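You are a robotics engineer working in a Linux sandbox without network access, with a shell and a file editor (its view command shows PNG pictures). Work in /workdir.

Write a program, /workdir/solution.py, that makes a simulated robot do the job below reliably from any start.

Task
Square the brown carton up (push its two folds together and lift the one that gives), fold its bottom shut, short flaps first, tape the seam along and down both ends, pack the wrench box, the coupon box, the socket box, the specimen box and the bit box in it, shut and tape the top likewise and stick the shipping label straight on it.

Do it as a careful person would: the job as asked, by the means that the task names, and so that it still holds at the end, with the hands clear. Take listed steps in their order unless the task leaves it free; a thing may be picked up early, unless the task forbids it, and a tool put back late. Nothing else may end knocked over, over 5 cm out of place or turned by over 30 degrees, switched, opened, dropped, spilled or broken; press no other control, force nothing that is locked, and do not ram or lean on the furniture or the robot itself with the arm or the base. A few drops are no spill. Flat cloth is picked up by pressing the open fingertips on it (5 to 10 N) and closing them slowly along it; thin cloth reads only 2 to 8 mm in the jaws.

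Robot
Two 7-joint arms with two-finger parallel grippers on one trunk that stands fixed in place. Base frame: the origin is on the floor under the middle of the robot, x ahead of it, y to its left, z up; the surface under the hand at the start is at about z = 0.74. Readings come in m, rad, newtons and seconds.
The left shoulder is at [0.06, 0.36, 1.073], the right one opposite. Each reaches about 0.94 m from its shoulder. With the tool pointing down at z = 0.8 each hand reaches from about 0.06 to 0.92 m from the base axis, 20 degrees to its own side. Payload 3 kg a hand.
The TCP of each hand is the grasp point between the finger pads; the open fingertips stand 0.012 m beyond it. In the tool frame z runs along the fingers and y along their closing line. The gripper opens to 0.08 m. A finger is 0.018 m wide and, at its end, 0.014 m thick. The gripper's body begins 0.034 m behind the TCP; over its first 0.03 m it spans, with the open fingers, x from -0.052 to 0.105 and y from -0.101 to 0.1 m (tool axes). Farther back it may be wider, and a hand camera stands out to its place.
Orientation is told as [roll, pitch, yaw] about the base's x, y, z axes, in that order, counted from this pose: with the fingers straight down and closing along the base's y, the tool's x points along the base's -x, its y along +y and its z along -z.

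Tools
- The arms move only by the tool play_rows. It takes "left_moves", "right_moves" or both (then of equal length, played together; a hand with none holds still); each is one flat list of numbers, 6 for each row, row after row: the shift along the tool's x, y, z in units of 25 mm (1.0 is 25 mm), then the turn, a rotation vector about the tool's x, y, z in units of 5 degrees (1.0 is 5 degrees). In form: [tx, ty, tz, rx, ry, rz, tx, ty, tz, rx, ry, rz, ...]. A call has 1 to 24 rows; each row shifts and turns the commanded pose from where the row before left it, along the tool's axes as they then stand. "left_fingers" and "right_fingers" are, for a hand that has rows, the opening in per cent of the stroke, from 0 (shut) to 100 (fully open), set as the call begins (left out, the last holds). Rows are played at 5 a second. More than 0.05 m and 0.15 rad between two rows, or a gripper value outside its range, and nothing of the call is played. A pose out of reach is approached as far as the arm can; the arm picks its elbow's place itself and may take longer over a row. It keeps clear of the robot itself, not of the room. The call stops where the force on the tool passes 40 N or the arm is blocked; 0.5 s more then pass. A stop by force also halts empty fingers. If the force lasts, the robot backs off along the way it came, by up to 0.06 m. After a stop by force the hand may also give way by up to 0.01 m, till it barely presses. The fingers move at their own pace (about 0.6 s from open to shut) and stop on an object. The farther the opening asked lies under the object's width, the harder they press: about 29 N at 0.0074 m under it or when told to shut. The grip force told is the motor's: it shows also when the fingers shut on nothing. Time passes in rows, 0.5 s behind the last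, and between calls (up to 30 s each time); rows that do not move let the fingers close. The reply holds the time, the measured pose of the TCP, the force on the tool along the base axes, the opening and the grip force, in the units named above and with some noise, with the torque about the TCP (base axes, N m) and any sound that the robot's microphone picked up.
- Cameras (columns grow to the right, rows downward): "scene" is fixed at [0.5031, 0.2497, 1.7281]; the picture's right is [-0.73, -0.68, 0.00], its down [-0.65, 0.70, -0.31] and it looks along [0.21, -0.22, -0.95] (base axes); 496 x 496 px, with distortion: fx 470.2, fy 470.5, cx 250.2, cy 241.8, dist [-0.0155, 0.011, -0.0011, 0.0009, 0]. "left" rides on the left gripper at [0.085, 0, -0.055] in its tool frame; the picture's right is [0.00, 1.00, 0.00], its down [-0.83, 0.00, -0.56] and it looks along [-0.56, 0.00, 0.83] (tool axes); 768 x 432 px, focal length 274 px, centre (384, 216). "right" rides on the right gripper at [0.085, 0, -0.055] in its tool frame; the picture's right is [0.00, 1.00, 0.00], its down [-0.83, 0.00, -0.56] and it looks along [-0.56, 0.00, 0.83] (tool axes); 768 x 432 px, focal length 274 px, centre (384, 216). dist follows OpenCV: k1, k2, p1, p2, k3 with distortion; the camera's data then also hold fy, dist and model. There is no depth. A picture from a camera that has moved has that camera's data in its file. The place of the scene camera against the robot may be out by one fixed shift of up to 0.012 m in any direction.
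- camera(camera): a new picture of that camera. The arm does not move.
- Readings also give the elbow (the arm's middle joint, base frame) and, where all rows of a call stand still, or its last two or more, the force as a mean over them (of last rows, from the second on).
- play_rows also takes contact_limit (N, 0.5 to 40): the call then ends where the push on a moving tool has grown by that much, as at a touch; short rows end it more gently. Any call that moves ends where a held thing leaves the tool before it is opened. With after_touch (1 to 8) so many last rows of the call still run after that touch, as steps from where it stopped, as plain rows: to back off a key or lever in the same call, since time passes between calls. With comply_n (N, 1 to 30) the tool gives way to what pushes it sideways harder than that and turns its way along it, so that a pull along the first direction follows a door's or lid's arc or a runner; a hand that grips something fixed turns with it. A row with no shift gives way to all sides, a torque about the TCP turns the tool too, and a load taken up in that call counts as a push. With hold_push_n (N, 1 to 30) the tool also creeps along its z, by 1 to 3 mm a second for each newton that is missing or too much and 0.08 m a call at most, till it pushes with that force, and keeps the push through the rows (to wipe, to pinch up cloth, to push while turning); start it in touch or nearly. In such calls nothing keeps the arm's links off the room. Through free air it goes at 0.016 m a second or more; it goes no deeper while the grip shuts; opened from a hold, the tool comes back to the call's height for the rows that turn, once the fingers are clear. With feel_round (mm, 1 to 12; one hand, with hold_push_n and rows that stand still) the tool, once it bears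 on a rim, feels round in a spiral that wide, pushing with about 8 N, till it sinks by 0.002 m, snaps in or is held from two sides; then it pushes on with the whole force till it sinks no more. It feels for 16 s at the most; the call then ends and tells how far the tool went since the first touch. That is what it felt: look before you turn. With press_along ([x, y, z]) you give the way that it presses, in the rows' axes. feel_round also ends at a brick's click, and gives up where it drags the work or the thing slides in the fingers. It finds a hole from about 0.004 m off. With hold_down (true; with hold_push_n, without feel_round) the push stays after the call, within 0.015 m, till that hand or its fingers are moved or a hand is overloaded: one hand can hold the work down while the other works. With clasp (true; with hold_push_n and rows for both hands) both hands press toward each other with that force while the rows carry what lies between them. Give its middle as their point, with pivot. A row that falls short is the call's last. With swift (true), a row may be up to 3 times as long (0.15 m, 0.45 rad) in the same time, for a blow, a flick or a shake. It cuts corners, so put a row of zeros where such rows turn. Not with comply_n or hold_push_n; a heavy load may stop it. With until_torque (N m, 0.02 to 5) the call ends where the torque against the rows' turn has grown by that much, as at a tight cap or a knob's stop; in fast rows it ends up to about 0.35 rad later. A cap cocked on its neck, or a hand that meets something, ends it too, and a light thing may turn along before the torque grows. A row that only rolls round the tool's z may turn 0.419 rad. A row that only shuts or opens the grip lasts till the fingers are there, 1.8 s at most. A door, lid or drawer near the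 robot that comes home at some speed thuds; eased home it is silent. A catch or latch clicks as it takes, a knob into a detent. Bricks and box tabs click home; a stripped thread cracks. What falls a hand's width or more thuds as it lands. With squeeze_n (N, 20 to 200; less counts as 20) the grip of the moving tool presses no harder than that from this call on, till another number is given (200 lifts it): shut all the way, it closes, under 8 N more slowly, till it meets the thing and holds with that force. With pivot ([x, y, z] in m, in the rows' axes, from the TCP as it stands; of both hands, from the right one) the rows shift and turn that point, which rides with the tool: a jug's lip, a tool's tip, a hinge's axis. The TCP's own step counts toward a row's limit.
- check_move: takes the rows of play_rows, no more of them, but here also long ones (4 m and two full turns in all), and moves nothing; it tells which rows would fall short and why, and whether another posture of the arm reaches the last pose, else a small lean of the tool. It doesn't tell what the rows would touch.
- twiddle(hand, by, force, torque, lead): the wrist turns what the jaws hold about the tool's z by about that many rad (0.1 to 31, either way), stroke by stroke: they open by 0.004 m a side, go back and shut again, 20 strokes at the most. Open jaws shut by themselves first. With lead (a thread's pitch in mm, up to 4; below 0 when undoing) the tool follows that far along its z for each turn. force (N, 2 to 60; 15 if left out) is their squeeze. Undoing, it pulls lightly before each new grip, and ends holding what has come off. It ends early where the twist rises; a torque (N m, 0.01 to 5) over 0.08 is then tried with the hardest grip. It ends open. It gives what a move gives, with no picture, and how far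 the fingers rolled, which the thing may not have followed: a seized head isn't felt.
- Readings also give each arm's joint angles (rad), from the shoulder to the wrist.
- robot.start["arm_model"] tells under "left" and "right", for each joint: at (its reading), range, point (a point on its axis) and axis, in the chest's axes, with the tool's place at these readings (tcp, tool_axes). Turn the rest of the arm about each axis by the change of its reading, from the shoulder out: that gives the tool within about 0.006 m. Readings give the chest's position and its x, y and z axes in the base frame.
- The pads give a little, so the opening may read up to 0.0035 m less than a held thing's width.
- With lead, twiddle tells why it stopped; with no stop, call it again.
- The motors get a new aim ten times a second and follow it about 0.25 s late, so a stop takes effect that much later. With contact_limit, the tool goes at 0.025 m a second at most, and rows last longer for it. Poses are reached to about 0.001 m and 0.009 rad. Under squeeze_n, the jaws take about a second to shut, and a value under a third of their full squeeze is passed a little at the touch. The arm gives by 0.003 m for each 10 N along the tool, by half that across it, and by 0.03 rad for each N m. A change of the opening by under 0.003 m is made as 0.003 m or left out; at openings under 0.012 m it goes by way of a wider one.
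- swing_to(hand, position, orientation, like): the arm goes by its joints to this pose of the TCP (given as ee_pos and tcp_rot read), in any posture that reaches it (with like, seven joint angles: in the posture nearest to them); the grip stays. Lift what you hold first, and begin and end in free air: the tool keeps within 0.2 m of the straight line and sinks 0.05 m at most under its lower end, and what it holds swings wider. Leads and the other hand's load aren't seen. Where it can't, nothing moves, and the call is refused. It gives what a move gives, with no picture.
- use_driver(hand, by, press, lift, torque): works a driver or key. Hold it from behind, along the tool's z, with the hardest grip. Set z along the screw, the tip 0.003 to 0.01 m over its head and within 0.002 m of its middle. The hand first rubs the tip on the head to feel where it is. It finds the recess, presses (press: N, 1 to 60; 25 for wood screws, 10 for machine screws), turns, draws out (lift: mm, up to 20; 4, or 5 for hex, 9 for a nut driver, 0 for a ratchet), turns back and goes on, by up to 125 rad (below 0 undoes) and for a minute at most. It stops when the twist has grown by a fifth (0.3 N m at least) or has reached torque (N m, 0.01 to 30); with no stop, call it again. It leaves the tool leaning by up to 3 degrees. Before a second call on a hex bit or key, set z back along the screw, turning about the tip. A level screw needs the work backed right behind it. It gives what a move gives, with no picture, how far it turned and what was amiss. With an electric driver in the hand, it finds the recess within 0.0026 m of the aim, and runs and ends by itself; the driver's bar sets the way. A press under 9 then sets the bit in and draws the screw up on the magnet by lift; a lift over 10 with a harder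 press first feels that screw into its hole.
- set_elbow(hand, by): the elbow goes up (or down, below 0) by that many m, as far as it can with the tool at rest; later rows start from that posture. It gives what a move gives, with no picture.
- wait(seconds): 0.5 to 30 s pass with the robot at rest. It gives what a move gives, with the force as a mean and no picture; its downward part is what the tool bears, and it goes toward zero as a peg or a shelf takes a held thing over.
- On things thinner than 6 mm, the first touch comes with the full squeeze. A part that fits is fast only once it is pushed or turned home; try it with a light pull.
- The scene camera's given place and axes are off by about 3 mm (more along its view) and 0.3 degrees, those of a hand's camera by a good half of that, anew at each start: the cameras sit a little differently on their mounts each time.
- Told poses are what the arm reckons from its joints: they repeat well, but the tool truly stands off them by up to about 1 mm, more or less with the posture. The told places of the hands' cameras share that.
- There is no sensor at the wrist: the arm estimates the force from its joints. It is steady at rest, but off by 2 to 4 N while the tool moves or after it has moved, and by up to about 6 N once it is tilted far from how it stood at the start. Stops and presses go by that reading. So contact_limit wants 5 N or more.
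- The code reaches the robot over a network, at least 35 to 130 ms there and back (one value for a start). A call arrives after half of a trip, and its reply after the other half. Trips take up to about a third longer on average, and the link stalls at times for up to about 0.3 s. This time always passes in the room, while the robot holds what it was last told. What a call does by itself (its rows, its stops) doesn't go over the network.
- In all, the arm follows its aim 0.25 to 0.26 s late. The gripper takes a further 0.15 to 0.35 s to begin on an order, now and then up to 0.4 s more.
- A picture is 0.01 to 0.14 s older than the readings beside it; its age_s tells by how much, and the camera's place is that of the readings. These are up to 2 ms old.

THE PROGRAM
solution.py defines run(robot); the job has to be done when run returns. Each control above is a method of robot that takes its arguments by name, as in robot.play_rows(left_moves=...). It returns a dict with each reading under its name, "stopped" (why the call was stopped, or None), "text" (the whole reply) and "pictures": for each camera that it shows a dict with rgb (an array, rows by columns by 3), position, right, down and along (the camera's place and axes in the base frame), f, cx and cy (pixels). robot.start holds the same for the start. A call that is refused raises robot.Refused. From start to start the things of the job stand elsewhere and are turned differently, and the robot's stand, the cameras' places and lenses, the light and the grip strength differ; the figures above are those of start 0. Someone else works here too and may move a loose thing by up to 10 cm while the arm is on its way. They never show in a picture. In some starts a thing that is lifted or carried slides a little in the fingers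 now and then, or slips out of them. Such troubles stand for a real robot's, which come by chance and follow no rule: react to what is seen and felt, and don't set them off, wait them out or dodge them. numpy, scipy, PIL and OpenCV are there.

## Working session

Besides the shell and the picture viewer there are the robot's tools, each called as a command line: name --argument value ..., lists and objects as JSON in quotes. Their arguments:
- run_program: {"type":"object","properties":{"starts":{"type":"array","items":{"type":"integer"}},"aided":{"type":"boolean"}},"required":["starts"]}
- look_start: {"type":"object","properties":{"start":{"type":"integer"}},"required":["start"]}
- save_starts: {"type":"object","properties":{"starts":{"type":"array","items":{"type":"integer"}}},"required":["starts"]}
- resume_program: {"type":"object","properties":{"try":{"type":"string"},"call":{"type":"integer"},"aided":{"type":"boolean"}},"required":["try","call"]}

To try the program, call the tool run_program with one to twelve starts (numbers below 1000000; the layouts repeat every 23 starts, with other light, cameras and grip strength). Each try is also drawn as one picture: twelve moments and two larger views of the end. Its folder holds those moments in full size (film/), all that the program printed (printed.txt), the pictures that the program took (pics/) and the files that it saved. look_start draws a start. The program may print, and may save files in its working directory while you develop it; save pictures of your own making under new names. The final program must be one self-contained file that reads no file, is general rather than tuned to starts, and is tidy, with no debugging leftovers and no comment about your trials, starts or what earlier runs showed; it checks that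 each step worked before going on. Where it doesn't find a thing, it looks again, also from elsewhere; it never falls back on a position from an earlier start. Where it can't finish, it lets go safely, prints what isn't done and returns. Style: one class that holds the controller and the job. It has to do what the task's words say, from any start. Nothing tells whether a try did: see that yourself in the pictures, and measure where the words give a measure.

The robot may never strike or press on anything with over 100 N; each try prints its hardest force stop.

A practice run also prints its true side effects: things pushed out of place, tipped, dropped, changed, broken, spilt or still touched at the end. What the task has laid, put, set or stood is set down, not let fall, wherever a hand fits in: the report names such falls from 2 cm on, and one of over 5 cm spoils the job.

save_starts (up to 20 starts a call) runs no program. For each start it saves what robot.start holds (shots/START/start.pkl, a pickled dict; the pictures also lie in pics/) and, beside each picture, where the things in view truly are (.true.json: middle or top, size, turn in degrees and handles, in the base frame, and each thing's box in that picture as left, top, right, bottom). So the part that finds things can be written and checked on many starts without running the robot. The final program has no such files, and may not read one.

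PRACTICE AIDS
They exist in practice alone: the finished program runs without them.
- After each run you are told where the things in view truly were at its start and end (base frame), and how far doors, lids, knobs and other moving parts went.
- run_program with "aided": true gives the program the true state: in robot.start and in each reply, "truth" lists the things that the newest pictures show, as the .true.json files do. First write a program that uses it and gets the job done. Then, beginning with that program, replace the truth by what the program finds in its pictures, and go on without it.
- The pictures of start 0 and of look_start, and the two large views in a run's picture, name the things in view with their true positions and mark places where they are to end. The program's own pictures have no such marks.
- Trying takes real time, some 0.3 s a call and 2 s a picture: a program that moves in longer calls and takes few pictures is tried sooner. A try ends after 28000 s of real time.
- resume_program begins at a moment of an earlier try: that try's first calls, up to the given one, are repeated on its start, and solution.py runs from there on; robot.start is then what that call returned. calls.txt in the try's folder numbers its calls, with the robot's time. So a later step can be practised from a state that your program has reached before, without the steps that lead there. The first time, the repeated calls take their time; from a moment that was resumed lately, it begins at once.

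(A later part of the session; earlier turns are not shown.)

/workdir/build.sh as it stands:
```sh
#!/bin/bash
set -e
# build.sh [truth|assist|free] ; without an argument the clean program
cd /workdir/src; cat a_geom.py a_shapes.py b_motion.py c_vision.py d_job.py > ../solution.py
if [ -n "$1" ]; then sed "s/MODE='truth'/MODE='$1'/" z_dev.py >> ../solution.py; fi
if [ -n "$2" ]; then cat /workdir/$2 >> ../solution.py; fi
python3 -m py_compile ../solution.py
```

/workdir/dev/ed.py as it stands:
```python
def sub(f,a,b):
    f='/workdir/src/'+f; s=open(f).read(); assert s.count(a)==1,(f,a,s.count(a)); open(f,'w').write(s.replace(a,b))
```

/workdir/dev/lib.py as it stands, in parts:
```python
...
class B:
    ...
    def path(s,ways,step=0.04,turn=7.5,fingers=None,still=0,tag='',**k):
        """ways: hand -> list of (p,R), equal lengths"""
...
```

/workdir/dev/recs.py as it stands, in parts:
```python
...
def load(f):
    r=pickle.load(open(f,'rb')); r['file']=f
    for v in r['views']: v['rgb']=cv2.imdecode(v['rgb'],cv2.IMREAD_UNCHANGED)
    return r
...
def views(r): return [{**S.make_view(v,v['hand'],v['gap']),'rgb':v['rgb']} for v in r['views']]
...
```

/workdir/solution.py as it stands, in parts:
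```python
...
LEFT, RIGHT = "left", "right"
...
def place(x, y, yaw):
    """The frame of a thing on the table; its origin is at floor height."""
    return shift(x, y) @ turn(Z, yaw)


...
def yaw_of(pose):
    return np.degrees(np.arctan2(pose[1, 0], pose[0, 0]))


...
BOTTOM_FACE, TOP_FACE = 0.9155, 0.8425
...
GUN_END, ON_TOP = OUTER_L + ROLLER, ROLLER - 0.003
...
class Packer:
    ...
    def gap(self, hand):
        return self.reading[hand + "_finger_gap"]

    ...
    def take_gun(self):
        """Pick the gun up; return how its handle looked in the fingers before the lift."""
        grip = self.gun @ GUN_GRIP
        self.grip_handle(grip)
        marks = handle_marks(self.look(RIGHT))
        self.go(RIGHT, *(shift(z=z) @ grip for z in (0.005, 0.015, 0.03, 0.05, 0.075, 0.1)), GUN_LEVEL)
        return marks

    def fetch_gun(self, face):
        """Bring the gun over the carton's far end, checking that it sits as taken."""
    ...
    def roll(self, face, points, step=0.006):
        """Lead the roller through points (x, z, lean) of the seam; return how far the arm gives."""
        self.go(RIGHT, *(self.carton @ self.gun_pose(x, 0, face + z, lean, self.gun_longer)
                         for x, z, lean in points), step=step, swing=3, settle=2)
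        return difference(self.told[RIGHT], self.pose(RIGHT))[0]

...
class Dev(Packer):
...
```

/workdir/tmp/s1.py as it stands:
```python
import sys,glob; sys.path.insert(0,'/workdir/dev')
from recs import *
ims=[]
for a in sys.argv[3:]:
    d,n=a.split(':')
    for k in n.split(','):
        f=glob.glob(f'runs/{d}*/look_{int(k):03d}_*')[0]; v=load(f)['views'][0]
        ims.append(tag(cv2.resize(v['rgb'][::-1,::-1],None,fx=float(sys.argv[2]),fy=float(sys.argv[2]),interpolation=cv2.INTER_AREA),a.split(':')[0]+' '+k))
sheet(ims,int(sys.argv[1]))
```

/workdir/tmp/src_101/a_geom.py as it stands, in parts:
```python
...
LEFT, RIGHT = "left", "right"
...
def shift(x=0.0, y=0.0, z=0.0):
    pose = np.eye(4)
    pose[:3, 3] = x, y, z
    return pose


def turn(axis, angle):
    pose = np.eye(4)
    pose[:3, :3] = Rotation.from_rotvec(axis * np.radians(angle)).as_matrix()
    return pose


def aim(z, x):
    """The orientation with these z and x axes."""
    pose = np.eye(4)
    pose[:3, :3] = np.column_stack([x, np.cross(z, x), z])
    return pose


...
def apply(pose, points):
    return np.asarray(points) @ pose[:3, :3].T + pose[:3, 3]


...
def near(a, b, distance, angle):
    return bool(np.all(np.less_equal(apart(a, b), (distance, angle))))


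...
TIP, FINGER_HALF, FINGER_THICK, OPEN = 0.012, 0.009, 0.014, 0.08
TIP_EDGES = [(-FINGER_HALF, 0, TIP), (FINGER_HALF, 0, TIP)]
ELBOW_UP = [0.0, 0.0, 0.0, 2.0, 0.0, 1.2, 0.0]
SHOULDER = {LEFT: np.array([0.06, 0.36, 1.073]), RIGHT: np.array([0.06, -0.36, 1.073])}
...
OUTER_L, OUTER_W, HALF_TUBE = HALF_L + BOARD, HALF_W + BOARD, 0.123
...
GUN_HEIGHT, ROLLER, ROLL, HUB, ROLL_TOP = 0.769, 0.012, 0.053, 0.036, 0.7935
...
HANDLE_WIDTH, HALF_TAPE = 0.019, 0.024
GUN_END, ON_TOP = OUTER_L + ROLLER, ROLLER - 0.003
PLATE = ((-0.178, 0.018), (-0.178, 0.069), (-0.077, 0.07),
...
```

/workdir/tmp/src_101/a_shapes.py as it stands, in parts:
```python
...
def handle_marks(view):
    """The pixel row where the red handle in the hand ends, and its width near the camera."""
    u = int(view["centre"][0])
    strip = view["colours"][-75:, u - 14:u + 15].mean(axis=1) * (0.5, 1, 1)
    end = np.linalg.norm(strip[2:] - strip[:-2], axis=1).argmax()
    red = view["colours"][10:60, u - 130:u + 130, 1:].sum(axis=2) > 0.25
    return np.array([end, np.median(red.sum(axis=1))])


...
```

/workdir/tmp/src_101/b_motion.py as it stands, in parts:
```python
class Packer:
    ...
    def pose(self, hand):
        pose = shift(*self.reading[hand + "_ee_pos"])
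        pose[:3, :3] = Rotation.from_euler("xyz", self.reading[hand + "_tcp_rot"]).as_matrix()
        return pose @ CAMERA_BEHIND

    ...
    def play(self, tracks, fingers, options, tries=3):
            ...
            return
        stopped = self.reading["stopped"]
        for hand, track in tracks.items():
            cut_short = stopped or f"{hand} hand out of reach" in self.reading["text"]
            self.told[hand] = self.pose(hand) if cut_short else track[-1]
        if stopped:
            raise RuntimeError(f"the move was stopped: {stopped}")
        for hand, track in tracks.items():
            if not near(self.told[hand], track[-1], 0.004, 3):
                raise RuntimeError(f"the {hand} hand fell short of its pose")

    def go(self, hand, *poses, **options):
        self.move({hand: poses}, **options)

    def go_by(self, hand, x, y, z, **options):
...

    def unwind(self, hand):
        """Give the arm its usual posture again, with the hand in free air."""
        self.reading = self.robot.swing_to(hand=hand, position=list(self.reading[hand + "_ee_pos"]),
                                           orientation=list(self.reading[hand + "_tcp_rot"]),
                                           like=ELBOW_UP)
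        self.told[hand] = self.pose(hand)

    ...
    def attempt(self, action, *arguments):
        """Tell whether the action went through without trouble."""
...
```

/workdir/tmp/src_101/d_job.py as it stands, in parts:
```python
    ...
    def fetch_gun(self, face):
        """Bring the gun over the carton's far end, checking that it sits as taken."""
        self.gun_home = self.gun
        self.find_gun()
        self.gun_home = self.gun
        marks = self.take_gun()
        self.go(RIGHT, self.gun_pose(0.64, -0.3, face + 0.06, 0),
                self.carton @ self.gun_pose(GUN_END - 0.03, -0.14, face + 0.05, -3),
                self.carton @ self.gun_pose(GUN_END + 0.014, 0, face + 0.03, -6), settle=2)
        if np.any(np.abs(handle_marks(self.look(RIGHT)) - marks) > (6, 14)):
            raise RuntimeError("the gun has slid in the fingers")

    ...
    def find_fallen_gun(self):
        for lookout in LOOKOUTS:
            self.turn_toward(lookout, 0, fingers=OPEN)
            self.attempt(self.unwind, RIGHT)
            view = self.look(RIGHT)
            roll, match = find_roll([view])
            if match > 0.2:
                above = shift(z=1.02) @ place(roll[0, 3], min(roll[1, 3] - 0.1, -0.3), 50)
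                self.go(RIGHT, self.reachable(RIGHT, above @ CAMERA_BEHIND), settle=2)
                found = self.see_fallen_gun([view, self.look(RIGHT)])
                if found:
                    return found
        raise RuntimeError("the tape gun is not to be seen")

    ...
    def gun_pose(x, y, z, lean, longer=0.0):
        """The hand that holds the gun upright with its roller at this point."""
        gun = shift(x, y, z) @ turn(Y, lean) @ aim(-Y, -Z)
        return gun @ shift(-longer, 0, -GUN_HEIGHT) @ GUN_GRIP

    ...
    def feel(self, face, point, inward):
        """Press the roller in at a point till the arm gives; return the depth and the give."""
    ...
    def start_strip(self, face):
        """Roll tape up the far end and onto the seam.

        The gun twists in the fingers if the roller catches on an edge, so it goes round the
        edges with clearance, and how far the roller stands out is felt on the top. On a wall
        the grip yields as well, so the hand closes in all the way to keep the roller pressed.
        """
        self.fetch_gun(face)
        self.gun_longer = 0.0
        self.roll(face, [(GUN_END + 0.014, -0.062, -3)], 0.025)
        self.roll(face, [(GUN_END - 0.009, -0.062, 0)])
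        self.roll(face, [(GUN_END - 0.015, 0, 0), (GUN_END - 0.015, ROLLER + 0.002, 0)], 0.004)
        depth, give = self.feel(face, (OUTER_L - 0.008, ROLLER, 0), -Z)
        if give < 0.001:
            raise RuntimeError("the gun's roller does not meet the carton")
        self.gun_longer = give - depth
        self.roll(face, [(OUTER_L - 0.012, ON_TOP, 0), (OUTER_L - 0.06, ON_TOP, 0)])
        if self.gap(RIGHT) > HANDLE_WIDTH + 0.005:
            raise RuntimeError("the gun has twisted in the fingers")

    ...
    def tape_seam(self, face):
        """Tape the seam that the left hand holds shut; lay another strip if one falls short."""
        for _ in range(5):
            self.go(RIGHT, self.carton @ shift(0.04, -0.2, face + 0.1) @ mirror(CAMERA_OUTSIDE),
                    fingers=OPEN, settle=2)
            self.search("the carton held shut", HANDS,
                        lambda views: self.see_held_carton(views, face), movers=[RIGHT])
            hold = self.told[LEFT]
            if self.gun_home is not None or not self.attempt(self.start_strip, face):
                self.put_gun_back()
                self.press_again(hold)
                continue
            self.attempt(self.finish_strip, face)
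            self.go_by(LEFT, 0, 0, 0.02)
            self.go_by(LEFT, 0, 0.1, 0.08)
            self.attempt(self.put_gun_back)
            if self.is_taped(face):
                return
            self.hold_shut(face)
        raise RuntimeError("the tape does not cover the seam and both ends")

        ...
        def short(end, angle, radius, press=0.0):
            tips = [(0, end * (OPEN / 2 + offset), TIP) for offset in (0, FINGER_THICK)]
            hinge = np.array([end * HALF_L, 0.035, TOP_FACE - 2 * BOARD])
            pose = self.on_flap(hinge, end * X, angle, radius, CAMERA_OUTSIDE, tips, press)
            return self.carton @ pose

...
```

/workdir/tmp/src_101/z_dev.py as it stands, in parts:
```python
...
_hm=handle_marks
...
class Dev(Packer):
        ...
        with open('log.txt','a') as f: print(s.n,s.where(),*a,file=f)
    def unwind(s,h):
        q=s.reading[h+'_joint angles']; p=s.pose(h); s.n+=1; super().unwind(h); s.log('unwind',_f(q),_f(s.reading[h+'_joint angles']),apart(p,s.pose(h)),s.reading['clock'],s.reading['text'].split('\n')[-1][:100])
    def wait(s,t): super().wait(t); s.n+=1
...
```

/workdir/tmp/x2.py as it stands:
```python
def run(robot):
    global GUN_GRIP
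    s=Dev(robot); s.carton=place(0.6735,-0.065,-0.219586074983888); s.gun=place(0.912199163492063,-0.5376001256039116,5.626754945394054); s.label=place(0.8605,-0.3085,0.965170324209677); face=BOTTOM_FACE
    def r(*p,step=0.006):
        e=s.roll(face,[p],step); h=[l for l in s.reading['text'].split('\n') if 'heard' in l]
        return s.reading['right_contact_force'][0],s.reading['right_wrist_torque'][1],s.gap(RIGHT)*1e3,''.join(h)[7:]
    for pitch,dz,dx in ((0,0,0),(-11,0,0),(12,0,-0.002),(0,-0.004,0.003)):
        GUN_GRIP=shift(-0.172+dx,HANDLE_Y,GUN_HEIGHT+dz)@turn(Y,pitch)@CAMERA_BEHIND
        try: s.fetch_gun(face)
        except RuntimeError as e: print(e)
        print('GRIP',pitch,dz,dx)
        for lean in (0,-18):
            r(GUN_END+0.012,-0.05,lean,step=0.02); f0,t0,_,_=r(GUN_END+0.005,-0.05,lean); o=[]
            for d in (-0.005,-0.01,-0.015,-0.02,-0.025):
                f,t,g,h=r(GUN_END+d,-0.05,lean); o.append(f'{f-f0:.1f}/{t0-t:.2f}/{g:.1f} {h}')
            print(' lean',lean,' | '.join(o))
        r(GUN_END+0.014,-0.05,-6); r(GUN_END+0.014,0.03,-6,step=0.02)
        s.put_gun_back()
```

```bash
cd /workdir && grep -E "start_strip:124[89]" runs/102_start138/log.txt | sed 's/ q\[[^]]*\]//' | cut -c1-140; ls runs/102_start138 | grep -E "look_0[78]" ; python3 - <<'E'
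import sys,glob; sys.path.insert(0,'/workdir/dev')
from recs import *
from solution import *
r=load(sorted(glob.glob('runs/102_start138/look_*take_gun.pkl'))[0]); C=r['carton']
P=lambda F:f'place({F[0,3]},{F[1,3]},{yaw_of(F)})'
open('tmp/x2.py','w').write(f'''def run(robot):
    s=Dev(robot); s.carton={P(C)}; s.gun={P(r['gun'])}; s.label={P(r['label'])}; face=BOTTOM_FACE
    def r(*p,step=0.006):
        e=s.roll(face,[p],step); h=[l for l in s.reading['text'].split('\\n') if 'heard' in l]
        return s.reading['right_contact_force'][0],s.reading['right_wrist_torque'][1],s.gap(RIGHT)*1e3,''.join(h)[7:]
    s.fetch_gun(face)
    for lean,a,b in ((0,0.009,0.015),(-9,0.009,0.015),(0,0.016,0.022),(-9,0.016,0.022),(-9,0.012,0.028),(-5,0.022,0.028),(0,0.009,0.015)):
        r(GUN_END+0.014,-0.062,lean,step=0.02); f0,t0,_,_=r(GUN_END+0.008,-0.062,lean); o=[]
        for k in np.linspace(0,0.9,5):
            f,t,g,h=r(GUN_END-a-(b-a)*k,-0.062*(1-k),lean,step=0.004 if k else 0.006); o.append(f'{{f-f0:.1f}}/{{t0-t:.2f}}/{{g:.1f}} {{h}}')
        o.append(r(GUN_END+0.04,-0.005,-30,step=0.015)[3])
        print(lean,a,b,' | '.join(o))
''')
E
./build.sh dev tmp/x2.py
```

```text
91 start_strip:1248 213s r e[1.8 -1.3 0.8] F[2 -2 -6] g22.4/22
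92 start_strip:1249 218s r e[0.8 -0.5 0.5] F[-3 -2 -6] g22.0/22 heard: rip
146 start_strip:1248 333s r e[1.6 -0.3 -0.1] F[3 -2 -6] g22.3/22
147 start_strip:1249 338s r e[0.5 0.6 -0.3] F[-3 -2 -6] g22.0/22
303 start_strip:1248 812s r e[0.8 -0.1 -1.5] F[1 -2 -7] g22.6/22
304 start_strip:1249 817s r e[0.1 0.8 0.3] F[0 -3 -4] g22.5/22 heard: rip, rip
358 start_strip:1248 933s r e[1.0 -0.5 -0.2] F[0 -4 -6] g22.6/22
359 start_strip:1249 938s r e[0.1 0.7 0.0] F[-2 -2 -3] g22.6/22 heard: rip
look_072_work_carton.pkl
look_073_work_carton.pkl
look_078_tape_seam.pkl
look_079_tape_seam.pkl
look_081_find_gun.pkl
look_085_take_gun.pkl
look_089_fetch_gun.pkl
```

resume_program --try "102_start138" --call 79

```text
start 138: the program ran to its end; ended at 317 s after 66 calls; force stops 0; side effects: sp carton back bottom is still touched; sp carton front bottom is still touched; sp gun is still touched; picture: runs/105_start138/film.png
truly, at the start (base frame, m): brown carton middle [0.681, -0.005, 0.742], turned -91.0 degrees; wrench box middle [0.759, 0.342, 0.751], turned -6.0 degrees; brown carton inside top [0.639, -0.004, 0.818], turned -91.0 degrees; coupon box middle [0.698, 0.168, 0.752], turned -103.0 degrees; socket box middle [0.621, 0.214, 0.756], turned -81.0 degrees; specimen box middle [0.769, 0.22, 0.755], turned -82.0 degrees; bit box middle [0.856, 0.149, 0.754], turned -96.0 degrees; shipping label middle [0.939, -0.351, 0.815], turned -96.0 degrees; brown carton back bottom flap middle [0.593, -0.154, 0.751], turned to 0.0 degrees (shut 90.0, open 0.0); brown carton back wall middle [0.679, -0.155, 0.751], turned to 178.0 degrees (shut 90.0, open 0.0); brown carton back top flap middle [0.766, -0.156, 0.751], turned to 0.0 degrees (shut 90.0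, open 0.0); brown carton front bottom flap middle [0.595, -0.004, 0.742], turned to 0.0 degrees (shut 90.0, open 0.0); brown carton left bottom flap middle [0.599, 0.026, 0.748], turned to 0.0 degrees (shut 90.0, open 0.0); brown carton left wall middle [0.682, 0.025, 0.748], turned to 2.0 degrees (shut 90.0, open 0.0); red tape gun middle [0.739, -0.422, 0.769], turned 26.0 degrees; brown carton front top flap middle [0.768, -0.006, 0.742], turned to 0.0 degrees (shut 90.0, open 0.0)
truly, at the end (base frame, m): brown carton middle [0.681, 0.01, 0.864], turned 178.0 degrees; wrench box middle [0.759, 0.342, 0.751], turned -6.0 degrees; brown carton inside top [0.678, -0.067, 0.906], turned 178.0 degrees; coupon box middle [0.698, 0.168, 0.752], turned -103.0 degrees; socket box middle [0.621, 0.214, 0.756], turned -81.0 degrees; specimen box middle [0.769, 0.22, 0.755], turned -82.0 degrees; bit box middle [0.856, 0.149, 0.754], turned -96.0 degrees; shipping label middle [0.939, -0.351, 0.815], turned -96.0 degrees; brown carton right bottom flap middle [0.608, -0.066, 0.905], turned to 94.6 degrees (shut 90.0, open 0.0); brown carton back bottom flap middle [0.674, -0.106, 0.913], turned to 88.9 degrees (shut 90.0, open 0.0); red tape gun middle [0.818, -0.075, 1.044], turned -3.0 degrees; brown carton right wall middle [0.57, -0.064, 0.864], turned to 88.8 degrees (shut 90.0, open 0.0); brown carton front bottom flap middle [0.679, -0.028, 0.913], turned to 89.2 degrees (shut 90.0, open 0.0); brown carton back wall middle [0.673, -0.144, 0.864], turned to 91.2 degrees (shut 90.0, open 0.0); brown carton left bottom flap middle [0.746, -0.068, 0.906], turned to 93.9 degrees (shut 90.0, open 0.0); brown carton right top flap middle [0.57, -0.064, 0.782], turned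 to -0.0 degrees (shut 90.0, open 0.0)
truly, parts that move: brown carton back bottom flap turns from 90 (shut) to 0 (open) degrees: 0 at the start, -2.2 to 89.1 on the way, 88.9 at the end; brown carton back wall turns from 90 (shut) to 0 (open) degrees: 178 at the start, 45 to 178 on the way, 91.2 at the end; brown carton back top flap turns from 90 (shut) to 0 (open) degrees: 0 at the start, 0 to 9.6 on the way, 1.4 at the end; brown carton front bottom flap turns from 90 (shut) to 0 (open) degrees: 0 at the start, 0 to 89.4 on the way, 89.2 at the end; brown carton left bottom flap turns from 90 (shut) to 0 (open) degrees: 0 at the start, 0 to 155.7 on the way, 93.9 at the end; brown carton left wall turns from 90 (shut) to 0 (open) degrees: 2 at the start, 2 to 135 on the way, 88.8 at the end; brown carton front top flap turns from 90 (shut) to 0 (open) degrees: 0 at the start, 0 to 1.3 on the way, 0.6 at the end; brown carton left top flap turns from 90 (shut) to 0 (open) degrees: 0 at the start, 0 to 0 on the way, -0 at the end
m [42 168] m [42 173] 0 0.009 0.015 5.0/0.61/22.7  | 4.5/0.59/22.8  | 4.4/0.70/23.0 rip | 4.7/0.69/23.1  | 4.2/0.65/23.2 rip | snap
-9 0.009 0.015 3.4/0.61/22.4  | 2.8/0.68/22.6  | 3.4/0.54/22.7 rip | 3.1/0.60/22.9  | 1.2/0.56/23.0 rip | snap
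0 0.016 0.022 6.8/0.67/23.2  | 5.7/0.58/23.4  | 6.8/0.57/23.5 rip | 6.0/0.67/23.7 rip | 6.4/0.77/23.8 rip | snap
-9 0.016 0.022 4.6/0.58/23.1  | 4.1/0.52/23.1  | 5.7/0.54/23.3 rip | 5.6/0.60/23.4 rip | 4.5/0.64/23.6 rip | snap
-9 0.012 0.028 4.2/0.61/22.5  | 3.9/0.58/22.8  | 4.7/0.75/23.1 rip | 5.6/0.79/23.4 rip | 3.5/0.83/23.8 rip | snap
-5 0.022 0.028 3.7/0.76/23.5  | 2.3/0.71/23.7  | 2.9/0.68/23.8 rip | 2.9/0.68/23.9 rip | 2.9/0.72/24.0 rip | snap
0 0.009 0.015 3.2/0.69/22.3  | 2.8/0.64/22.4  | 2.3/0.65/22.5  | 2.3/0.58/22.7  | 2.9/0.67/22.8  |
```

```bash
cd /workdir && python3 - <<'E'
import sys,glob; sys.path.insert(0,'/workdir/dev')
from recs import *
from solution import *
r=load(sorted(glob.glob('runs/102_start138/look_*take_gun.pkl'))[0]); C=r['carton']
P=lambda F:f'place({F[0,3]},{F[1,3]},{yaw_of(F)})'
open('tmp/x2.py','w').write(f'''def run(robot):
    s=Dev(robot); s.carton={P(C)}; s.gun={P(r['gun'])}; s.label={P(r['label'])}; face=BOTTOM_FACE
    def r(*p,step=0.006):
        e=s.roll(face,[p],step); h=[l for l in s.reading['text'].split('\\n') if 'heard' in l]
        return ''.join(h)[7:]
    s.fetch_gun(face)
    V=((0,0.009,0.015,0.006),(-9,0.016,0.022,0.006),(-9,0.016,0.022,0.03),(0,0.009,0.015,0.03),(-9,0.022,0.03,0.006),(0,0.016,0.022,0.006),(-12,0.008,0.022,0.006))
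    for lean,a,b,st in V*3:
        r(GUN_END+0.014,-0.062,lean,step=0.03)
        o=[r(GUN_END-a,-0.062,lean,step=st),r(GUN_END-b,-0.004,lean,step=0.004),f'{{s.gap(RIGHT)*1e3:.1f}}',r(GUN_END+0.04,-0.005,-20,step=0.02)]
        print(lean,a,b,st,' | '.join(o))
''')
E
./build.sh dev tmp/x2.py
```

```text
(no output)
```

resume_program --try "102_start138" --call 79

```text
start 138: the program crashed; ended at 208 s after 10 calls; force stops 0; side effects: sp carton back bottom is still touched; sp carton front bottom is still touched; sp gun is still touched; picture: runs/106_start138/film.png
truly, at the start (base frame, m): brown carton middle [0.681, -0.005, 0.742], turned -91.0 degrees; wrench box middle [0.759, 0.342, 0.751], turned -6.0 degrees; brown carton inside top [0.639, -0.004, 0.818], turned -91.0 degrees; coupon box middle [0.698, 0.168, 0.752], turned -103.0 degrees; socket box middle [0.621, 0.214, 0.756], turned -81.0 degrees; specimen box middle [0.769, 0.22, 0.755], turned -82.0 degrees; bit box middle [0.856, 0.149, 0.754], turned -96.0 degrees; shipping label middle [0.939, -0.351, 0.815], turned -96.0 degrees; brown carton back bottom flap middle [0.593, -0.154, 0.751], turned to 0.0 degrees (shut 90.0, open 0.0); brown carton back wall middle [0.679, -0.155, 0.751], turned to 178.0 degrees (shut 90.0, open 0.0); brown carton back top flap middle [0.766, -0.156, 0.751], turned to 0.0 degrees (shut 90.0, open 0.0); brown carton front bottom flap middle [0.595, -0.004, 0.742], turned to 0.0 degrees (shut 90.0, open 0.0); brown carton left bottom flap middle [0.599, 0.026, 0.748], turned to 0.0 degrees (shut 90.0, open 0.0); brown carton left wall middle [0.682, 0.025, 0.748], turned to 2.0 degrees (shut 90.0, open 0.0); red tape gun middle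 [0.739, -0.422, 0.769], turned 26.0 degrees; brown carton front top flap middle [0.768, -0.006, 0.742], turned to 0.0 degrees (shut 90.0, open 0.0)
truly, at the end (base frame, m): brown carton middle [0.682, 0.009, 0.864], turned 178.0 degrees; wrench box middle [0.759, 0.342, 0.751], turned -6.0 degrees; brown carton inside top [0.679, -0.068, 0.906], turned 178.0 degrees; coupon box middle [0.698, 0.168, 0.752], turned -103.0 degrees; socket box middle [0.621, 0.214, 0.756], turned -81.0 degrees; specimen box middle [0.769, 0.22, 0.755], turned -82.0 degrees; bit box middle [0.856, 0.149, 0.754], turned -96.0 degrees; shipping label middle [0.939, -0.351, 0.815], turned -96.0 degrees; brown carton right bottom flap middle [0.609, -0.066, 0.905], turned to 94.7 degrees (shut 90.0, open 0.0); red tape gun middle [0.843, -0.07, 1.09], turned 56.0 degrees; brown carton back bottom flap middle [0.675, -0.107, 0.913], turned to 89.3 degrees (shut 90.0, open 0.0); brown carton right wall middle [0.571, -0.064, 0.864], turned to 88.9 degrees (shut 90.0, open 0.0); brown carton front bottom flap middle [0.681, -0.029, 0.912], turned to 89.5 degrees (shut 90.0, open 0.0); brown carton back wall middle [0.673, -0.145, 0.864], turned to 91.1 degrees (shut 90.0, open 0.0); brown carton left bottom flap middle [0.747, -0.07, 0.906], turned to 94.0 degrees (shut 90.0, open 0.0); brown carton right top flap middle [0.571, -0.064, 0.781], turned to -0.0 degrees (shut 90.0, open 0.0)
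truly, parts that move: brown carton back bottom flap turns from 90 (shut) to 0 (open) degrees: 0 at the start, 0 to 89.3 on the way, 89.3 at the end; brown carton back wall turns from 90 (shut) to 0 (open) degrees: 178 at the start, 91 to 178 on the way, 91.1 at the end; brown carton back top flap turns from 90 (shut) to 0 (open) degrees: 0 at the start, 0 to 1 on the way, 1 at the end; brown carton front bottom flap turns from 90 (shut) to 0 (open) degrees: 0 at the start, 0 to 89.5 on the way, 89.5 at the end; brown carton left bottom flap turns from 90 (shut) to 0 (open) degrees: 0 at the start, 0 to 94.1 on the way, 94 at the end; brown carton left wall turns from 90 (shut) to 0 (open) degrees: 2 at the start, 2 to 2 on the way, 2 at the end; brown carton front top flap turns from 90 (shut) to 0 (open) degrees: 0 at the start, 0 to 0 on the way, 0 at the end; brown carton right bottom flap turns from 90 (shut) to 0 (open) degrees: 94.7 at the start, 94.7 to 94.7 on the way, 94.7 at the end
m [39 164] m [35 243] Traceback (most recent call last):
  File "<frozen runpy>", line 203, in _run_module_as_main
  File "<frozen runpy>", line 88, in _run_code
  File "solution.py", line 1750, in run
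    s.fetch_gun(face)
    ~~~~~~~~~~~^^^^^^
  File "solution.py", line 1026, in fetch_gun
    raise RuntimeError("the gun has slid in the fingers")
RuntimeError: the gun has slid in the fingers
```

```bash
cd /workdir && sed -i 's/^    s.fetch_gun(face)$/    while not s.attempt(s.fetch_gun,face): s.put_gun_back()/' tmp/x2.py && ./build.sh dev tmp/x2.py; python3 tmp/s1.py 3 0.62 102_start127:85,89 102_start128:85 102_start134:169,173,197
```

```text
(no output)
```

resume_program --try "102_start138" --call 79

```text
start 138: the program ran to its end; ended at 455 s after 113 calls; force stops 0; side effects: sp carton back bottom is still touched; sp carton front bottom is still touched; sp gun is still touched; picture: runs/107_start138/film.png
truly, at the start (base frame, m): brown carton middle [0.681, -0.005, 0.742], turned -91.0 degrees; wrench box middle [0.759, 0.342, 0.751], turned -6.0 degrees; brown carton inside top [0.639, -0.004, 0.818], turned -91.0 degrees; coupon box middle [0.698, 0.168, 0.752], turned -103.0 degrees; socket box middle [0.621, 0.214, 0.756], turned -81.0 degrees; specimen box middle [0.769, 0.22, 0.755], turned -82.0 degrees; bit box middle [0.856, 0.149, 0.754], turned -96.0 degrees; shipping label middle [0.939, -0.351, 0.815], turned -96.0 degrees; brown carton back bottom flap middle [0.593, -0.154, 0.751], turned to 0.0 degrees (shut 90.0, open 0.0); brown carton back wall middle [0.679, -0.155, 0.751], turned to 178.0 degrees (shut 90.0, open 0.0); brown carton back top flap middle [0.766, -0.156, 0.751], turned to 0.0 degrees (shut 90.0, open 0.0); brown carton front bottom flap middle [0.595, -0.004, 0.742], turned to 0.0 degrees (shut 90.0, open 0.0); brown carton left bottom flap middle [0.599, 0.026, 0.748], turned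 to 0.0 degrees (shut 90.0, open 0.0); brown carton left wall middle [0.682, 0.025, 0.748], turned to 2.0 degrees (shut 90.0, open 0.0); red tape gun middle [0.739, -0.422, 0.769], turned 26.0 degrees; brown carton front top flap middle [0.768, -0.006, 0.742], turned to 0.0 degrees (shut 90.0, open 0.0)
truly, at the end (base frame, m): brown carton middle [0.676, 0.013, 0.864], turned -179.0 degrees; wrench box middle [0.759, 0.342, 0.751], turned -6.0 degrees; brown carton inside top [0.677, -0.064, 0.906], turned -179.0 degrees; coupon box middle [0.698, 0.168, 0.752], turned -103.0 degrees; socket box middle [0.621, 0.214, 0.756], turned -81.0 degrees; specimen box middle [0.769, 0.22, 0.755], turned -82.0 degrees; bit box middle [0.856, 0.149, 0.754], turned -96.0 degrees; shipping label middle [0.939, -0.351, 0.815], turned -96.0 degrees; brown carton right bottom flap middle [0.606, -0.066, 0.905], turned to 94.5 degrees (shut 90.0, open 0.0); brown carton back bottom flap middle [0.674, -0.103, 0.913], turned to 89.0 degrees (shut 90.0, open 0.0); brown carton front bottom flap middle [0.677, -0.026, 0.913], turned to 89.2 degrees (shut 90.0, open 0.0); brown carton right wall middle [0.568, -0.065, 0.864], turned to 88.4 degrees (shut 90.0, open 0.0); red tape gun middle [0.847, -0.076, 1.027], turned 2.0 degrees; brown carton back wall middle [0.674, -0.141, 0.864], turned to 91.6 degrees (shut 90.0, open 0.0); brown carton left bottom flap middle [0.744, -0.063, 0.906], turned to 93.8 degrees (shut 90.0, open 0.0); brown carton right top flap middle [0.568, -0.065, 0.782], turned to -0.0 degrees (shut 90.0, open 0.0)
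truly, parts that move: brown carton back bottom flap turns from 90 (shut) to 0 (open) degrees: 0 at the start, 0 to 89.4 on the way, 89 at the end; brown carton back wall turns from 90 (shut) to 0 (open) degrees: 178 at the start, 91 to 178 on the way, 91.6 at the end; brown carton back top flap turns from 90 (shut) to 0 (open) degrees: 0 at the start, 0 to 1 on the way, 1 at the end; brown carton front bottom flap turns from 90 (shut) to 0 (open) degrees: 0 at the start, 0 to 89.6 on the way, 89.2 at the end; brown carton left bottom flap turns from 90 (shut) to 0 (open) degrees: 0 at the start, 0 to 94.1 on the way, 93.8 at the end; brown carton left wall turns from 90 (shut) to 0 (open) degrees: 2 at the start, 2 to 2 on the way, 2 at the end; brown carton front top flap turns from 90 (shut) to 0 (open) degrees: 0 at the start, 0 to 0 on the way, 0 at the end; brown carton right bottom flap turns from 90 (shut) to 0 (open) degrees: 94.7 at the start, 94.5 to 94.7 on the way, 94.5 at the end
m [39 164] m [37 193] @ 10 ['fetch_gun:1026'] Trouble in fetch_gun: the gun has slid in the fingers
G22; m [42 167] m [42 172] 0 0.009 0.015 0.006  | rip | 23.3 | snap
-9 0.016 0.022 0.006  | rip, rip | 23.8 | snap
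-9 0.016 0.022 0.03  | rip, rip | 23.8 | snap
0 0.009 0.015 0.03  |  | 23.2 | 
-9 0.022 0.03 0.006  | rip, rip | 24.3 | snap
0 0.016 0.022 0.006  | rip | 23.8 | snap
-12 0.008 0.022 0.006  | rip, rip | 23.3 | snap
0 0.009 0.015 0.006  |  | 23.0 | 
-9 0.016 0.022 0.006  | rip | 23.3 | snap
-9 0.016 0.022 0.03  | rip | 23.2 | snap
0 0.009 0.015 0.03  |  | 23.1 | 
-9 0.022 0.03 0.006  | rip | 23.8 | snap
0 0.016 0.022 0.006  |  | 23.6 | 
-12 0.008 0.022 0.006  |  | 22.8 | 
0 0.009 0.015 0.006  |  | 22.7 | 
-9 0.016 0.022 0.006  |  | 22.9 | 
-9 0.016 0.022 0.03  |  | 22.9 | 
0 0.009 0.015 0.03  |  | 22.8 | 
-9 0.022 0.03 0.006  |  | 23.5 | 
0 0.016 0.022 0.006  |  | 23.4 | 
-12 0.008 0.022 0.006  |  | 22.6 |
```

View /workdir/tmp/m.png

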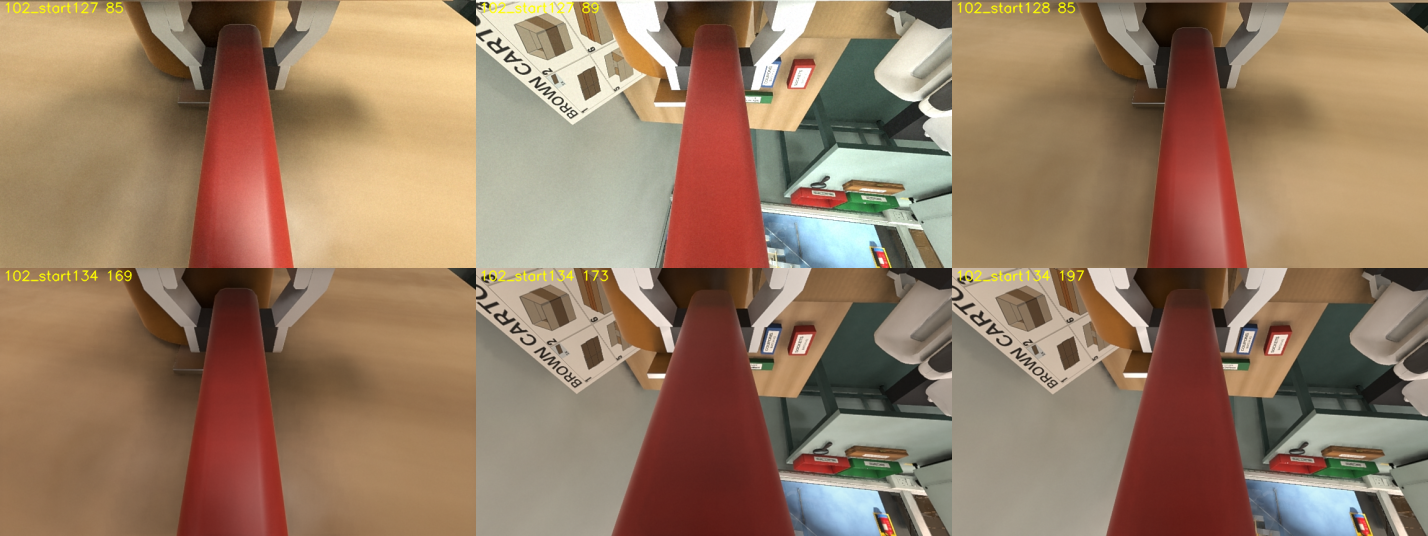

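```bash
cd /workdir && python3 - <<'E'
import sys; sys.path.insert(0,'dev')
from ed import sub
sub('a_shapes.py','view["colours"][-75:, u - 14:u + 15]','view["colours"][-75:-12, u - 14:u + 15]')
sub('d_job.py','''                self.carton @ self.gun_pose(GUN_END + 0.014, 0, face + 0.03, -6), settle=2)''',
'''                self.carton @ self.gun_pose(GUN_END + 0.014, 0, face + 0.03, FAR_LEAN), settle=2)''')
sub('d_job.py','''        the grip yields as well, so the hand closes in all the way to keep the roller pressed.
        """
        self.fetch_gun(face)
        self.gun_longer = 0.0
        self.roll(face, [(GUN_END + 0.014, -0.062, -3)], 0.025)
        self.roll(face, [(GUN_END - 0.009, -0.062, 0)])
        self.roll(face, [(GUN_END - 0.015, 0, 0), (GUN_END - 0.015, ROLLER + 0.002, 0)], 0.004)
        depth, give = self.feel(face, (OUTER_L - 0.008, ROLLER, 0), -Z)
''','''        the grip yields as well, so the hand closes in all the way to keep the roller pressed,
        the farther the weaker the grip is.
        """
        self.fetch_gun(face)
        self.gun_longer = 0.0
        wall = GUN_END - np.interp(self.reading["right_grasp_force"], (24, 32), (0.016, 0.009))
        self.roll(face, [(GUN_END + 0.014, -0.062, FAR_LEAN)], 0.025)
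        self.roll(face, [(wall, -0.062, FAR_LEAN)])
        self.roll(face, [(wall - 0.006, z, FAR_LEAN) for z in (0, ROLLER + 0.002)], 0.004)
        depth, give = self.feel(face, (OUTER_L - 0.008, ROLLER, FAR_LEAN), -Z)
''')
sub('d_job.py','[(OUTER_L - 0.012, ON_TOP, 0), (OUTER_L - 0.06, ON_TOP, 0)]','[(OUTER_L - 0.012, ON_TOP, FAR_LEAN), (OUTER_L - 0.06, ON_TOP, 0)]')
sub('a_geom.py','GUN_END, ON_TOP = OUTER_L + ROLLER, ROLLER - 0.003','GUN_END, ON_TOP, FAR_LEAN = OUTER_L + ROLLER, ROLLER - 0.003, -11')
sub('d_job.py','''lay another strip if one falls short."""
        for _ in range(5):''','''lay another strip if one falls short."""
        for _ in range(12):''')
sub('a_geom.py','ELBOW_UP = [0.0, 0.0, 0.0, 2.0, 0.0, 1.2, 0.0]','ELBOW_UP, ELBOW_STRAIGHT = [0.0, 0.0, 0.0, 2.0, 0.0, 1.2, 0.0], 0.47')
sub('b_motion.py','''            if not near(self.told[hand], track[-1], 0.004, 3):
                raise RuntimeError(f"the {hand} hand fell short of its pose")
''','''            if not near(self.told[hand], track[-1], 0.004, 3):
                joints = self.reading[hand + "_joint angles"]
                if joints[3] < ELBOW_STRAIGHT:
                    self.unwind(hand, [*joints[:3], 2 * ELBOW_STRAIGHT, *joints[4:]])
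                raise RuntimeError(f"the {hand} hand fell short of its pose")
''')
sub('b_motion.py','''    def unwind(self, hand):
        """Give the arm its usual posture again, with the hand in free air."""
        self.reading = self.robot.swing_to(hand=hand, position=list(self.reading[hand + "_ee_pos"]),
                                           orientation=list(self.reading[hand + "_tcp_rot"]),
                                           like=ELBOW_UP)''','''    def unwind(self, hand, joints):
        """Bring an arm that is wound up or bent past straight to a posture like this one."""
        self.reading = self.robot.swing_to(hand=hand, position=list(self.reading[hand + "_ee_pos"]),
                                           orientation=list(self.reading[hand + "_tcp_rot"]),
                                           like=joints)''')
sub('d_job.py','self.attempt(self.unwind, RIGHT)','self.attempt(self.unwind, RIGHT, ELBOW_UP)')
sub('z_dev.py',"def unwind(s,h):","def unwind(s,h,j):")
sub('z_dev.py',"super().unwind(h);","super().unwind(h,j);")
E
./build.sh dev; cat > tmp/h1.py <<'E'
import sys,glob; sys.path.insert(0,'/workdir/dev')
from recs import *
import solution as S
for d in sorted(glob.glob('runs/089_*')+glob.glob('runs/102_*')):
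    fs=sorted(glob.glob(d+'/look*take_gun.pkl')+glob.glob(d+'/look*fetch_gun.pkl'))
    print(d[5:],' '.join(('|' if 'take' in f else '')+'%d/%d'%tuple(S._hm(views(load(f))[0])) for f in fs))
E
python3 tmp/h1.py
python3 - <<'E'
import sys; sys.path.insert(0,'/workdir')
from solution import *
def st(pose):
    w=apply(pose,(0,0,-0.2104))-SHOULDER[LEFT]; a=w@pose[:3,2]; return np.hypot(np.sqrt(w@w-a*a)-0.088,a)
for lean in (30,35,40,45,50,55):
    print(lean,[round(st(shift(0.06+R,0.36,0.766)@turn(Y,-lean)@aim(-Z,X)@shift(FINGER_HALF,0,-TIP)),4) for R in (0.87,0.88,0.89,0.9,0.91)])
E
grep -h "out of reach" runs/0[6-9]*/log.txt | grep -o "l e.*" | cut -c1-200 | head -5; cat runs/10[0-9]*/log.txt runs/089*/log.txt | grep -o " l e[^q]*q\[[^]]*\]" | awk -F'q\\[' '{split($2,a," "); print a[4]}' | sort -n | uniq -c | head -5
```

```text
089_start115 |38/161 36/161 |37/160 35/162
089_start116 |32/155 30/157 |37/159 37/161
089_start117 |38/163 36/166 |40/166 38/170
089_start118 |45/172 43/173 |43/170 41/172
089_start119 |36/153 34/154 |34/152 31/155
089_start120 |43/167 43/169 |40/166 40/168
089_start121 |30/150
089_start122 |35/158 33/159 |31/155 29/156
089_start123 |31/152 29/152 |31/154 31/156
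089_start124 |45/179 43/180 |49/181 49/183
089_start125 |34/153 32/154 |33/151 31/154
089_start126 |34/158 32/158 |38/162 36/165
102_start127 |35/158 33/162 |33/157 33/159 |34/159 34/163 |34/159 34/163
102_start128 |30/152 30/154 |27/149 27/151
102_start129 |38/165 36/167 |37/165 37/168
102_start130 |41/165 41/167 |44/170 44/173
102_start131 |36/160 36/161 |37/161 35/163
102_start132 |44/167 42/168 |40/165 40/167
102_start133 |35/160 33/160 |35/160 35/161
102_start134 |41/168 |38/169 |39/171 |41/171 |42/170 38/252 |42/174 40/227 |39/170 39/173
102_start135 |43/170 43/173 |40/167 40/171
102_start136 |34/154 32/155 |32/154 33/157
102_start137 |43/170 43/170 |42/168 42/171
102_start138 |39/166 39/172 |41/166 41/171 |39/164 |42/169 |42/165 40/169 |43/168 43/176
30 [np.float64(0.7073), np.float64(0.7171), np.float64(0.7269), np.float64(0.7366), np.float64(0.7464)]
35 [np.float64(0.6988), np.float64(0.7085), np.float64(0.7182), np.float64(0.7279), np.float64(0.7376)]
40 [np.float64(0.6924), np.float64(0.702), np.float64(0.7116), np.float64(0.7213), np.float64(0.731)]
45 [np.float64(0.6883), np.float64(0.6979), np.float64(0.7074), np.float64(0.717), np.float64(0.7266)]
50 [np.float64(0.6866), np.float64(0.6961), np.float64(0.7055), np.float64(0.715), np.float64(0.7245)]
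55 [np.float64(0.6873), np.float64(0.6967), np.float64(0.7061), np.float64(0.7155), np.float64(0.7249)]
      1 0.5
     78 0.8
     63 0.9
    215 1.0
    198 1.1
```

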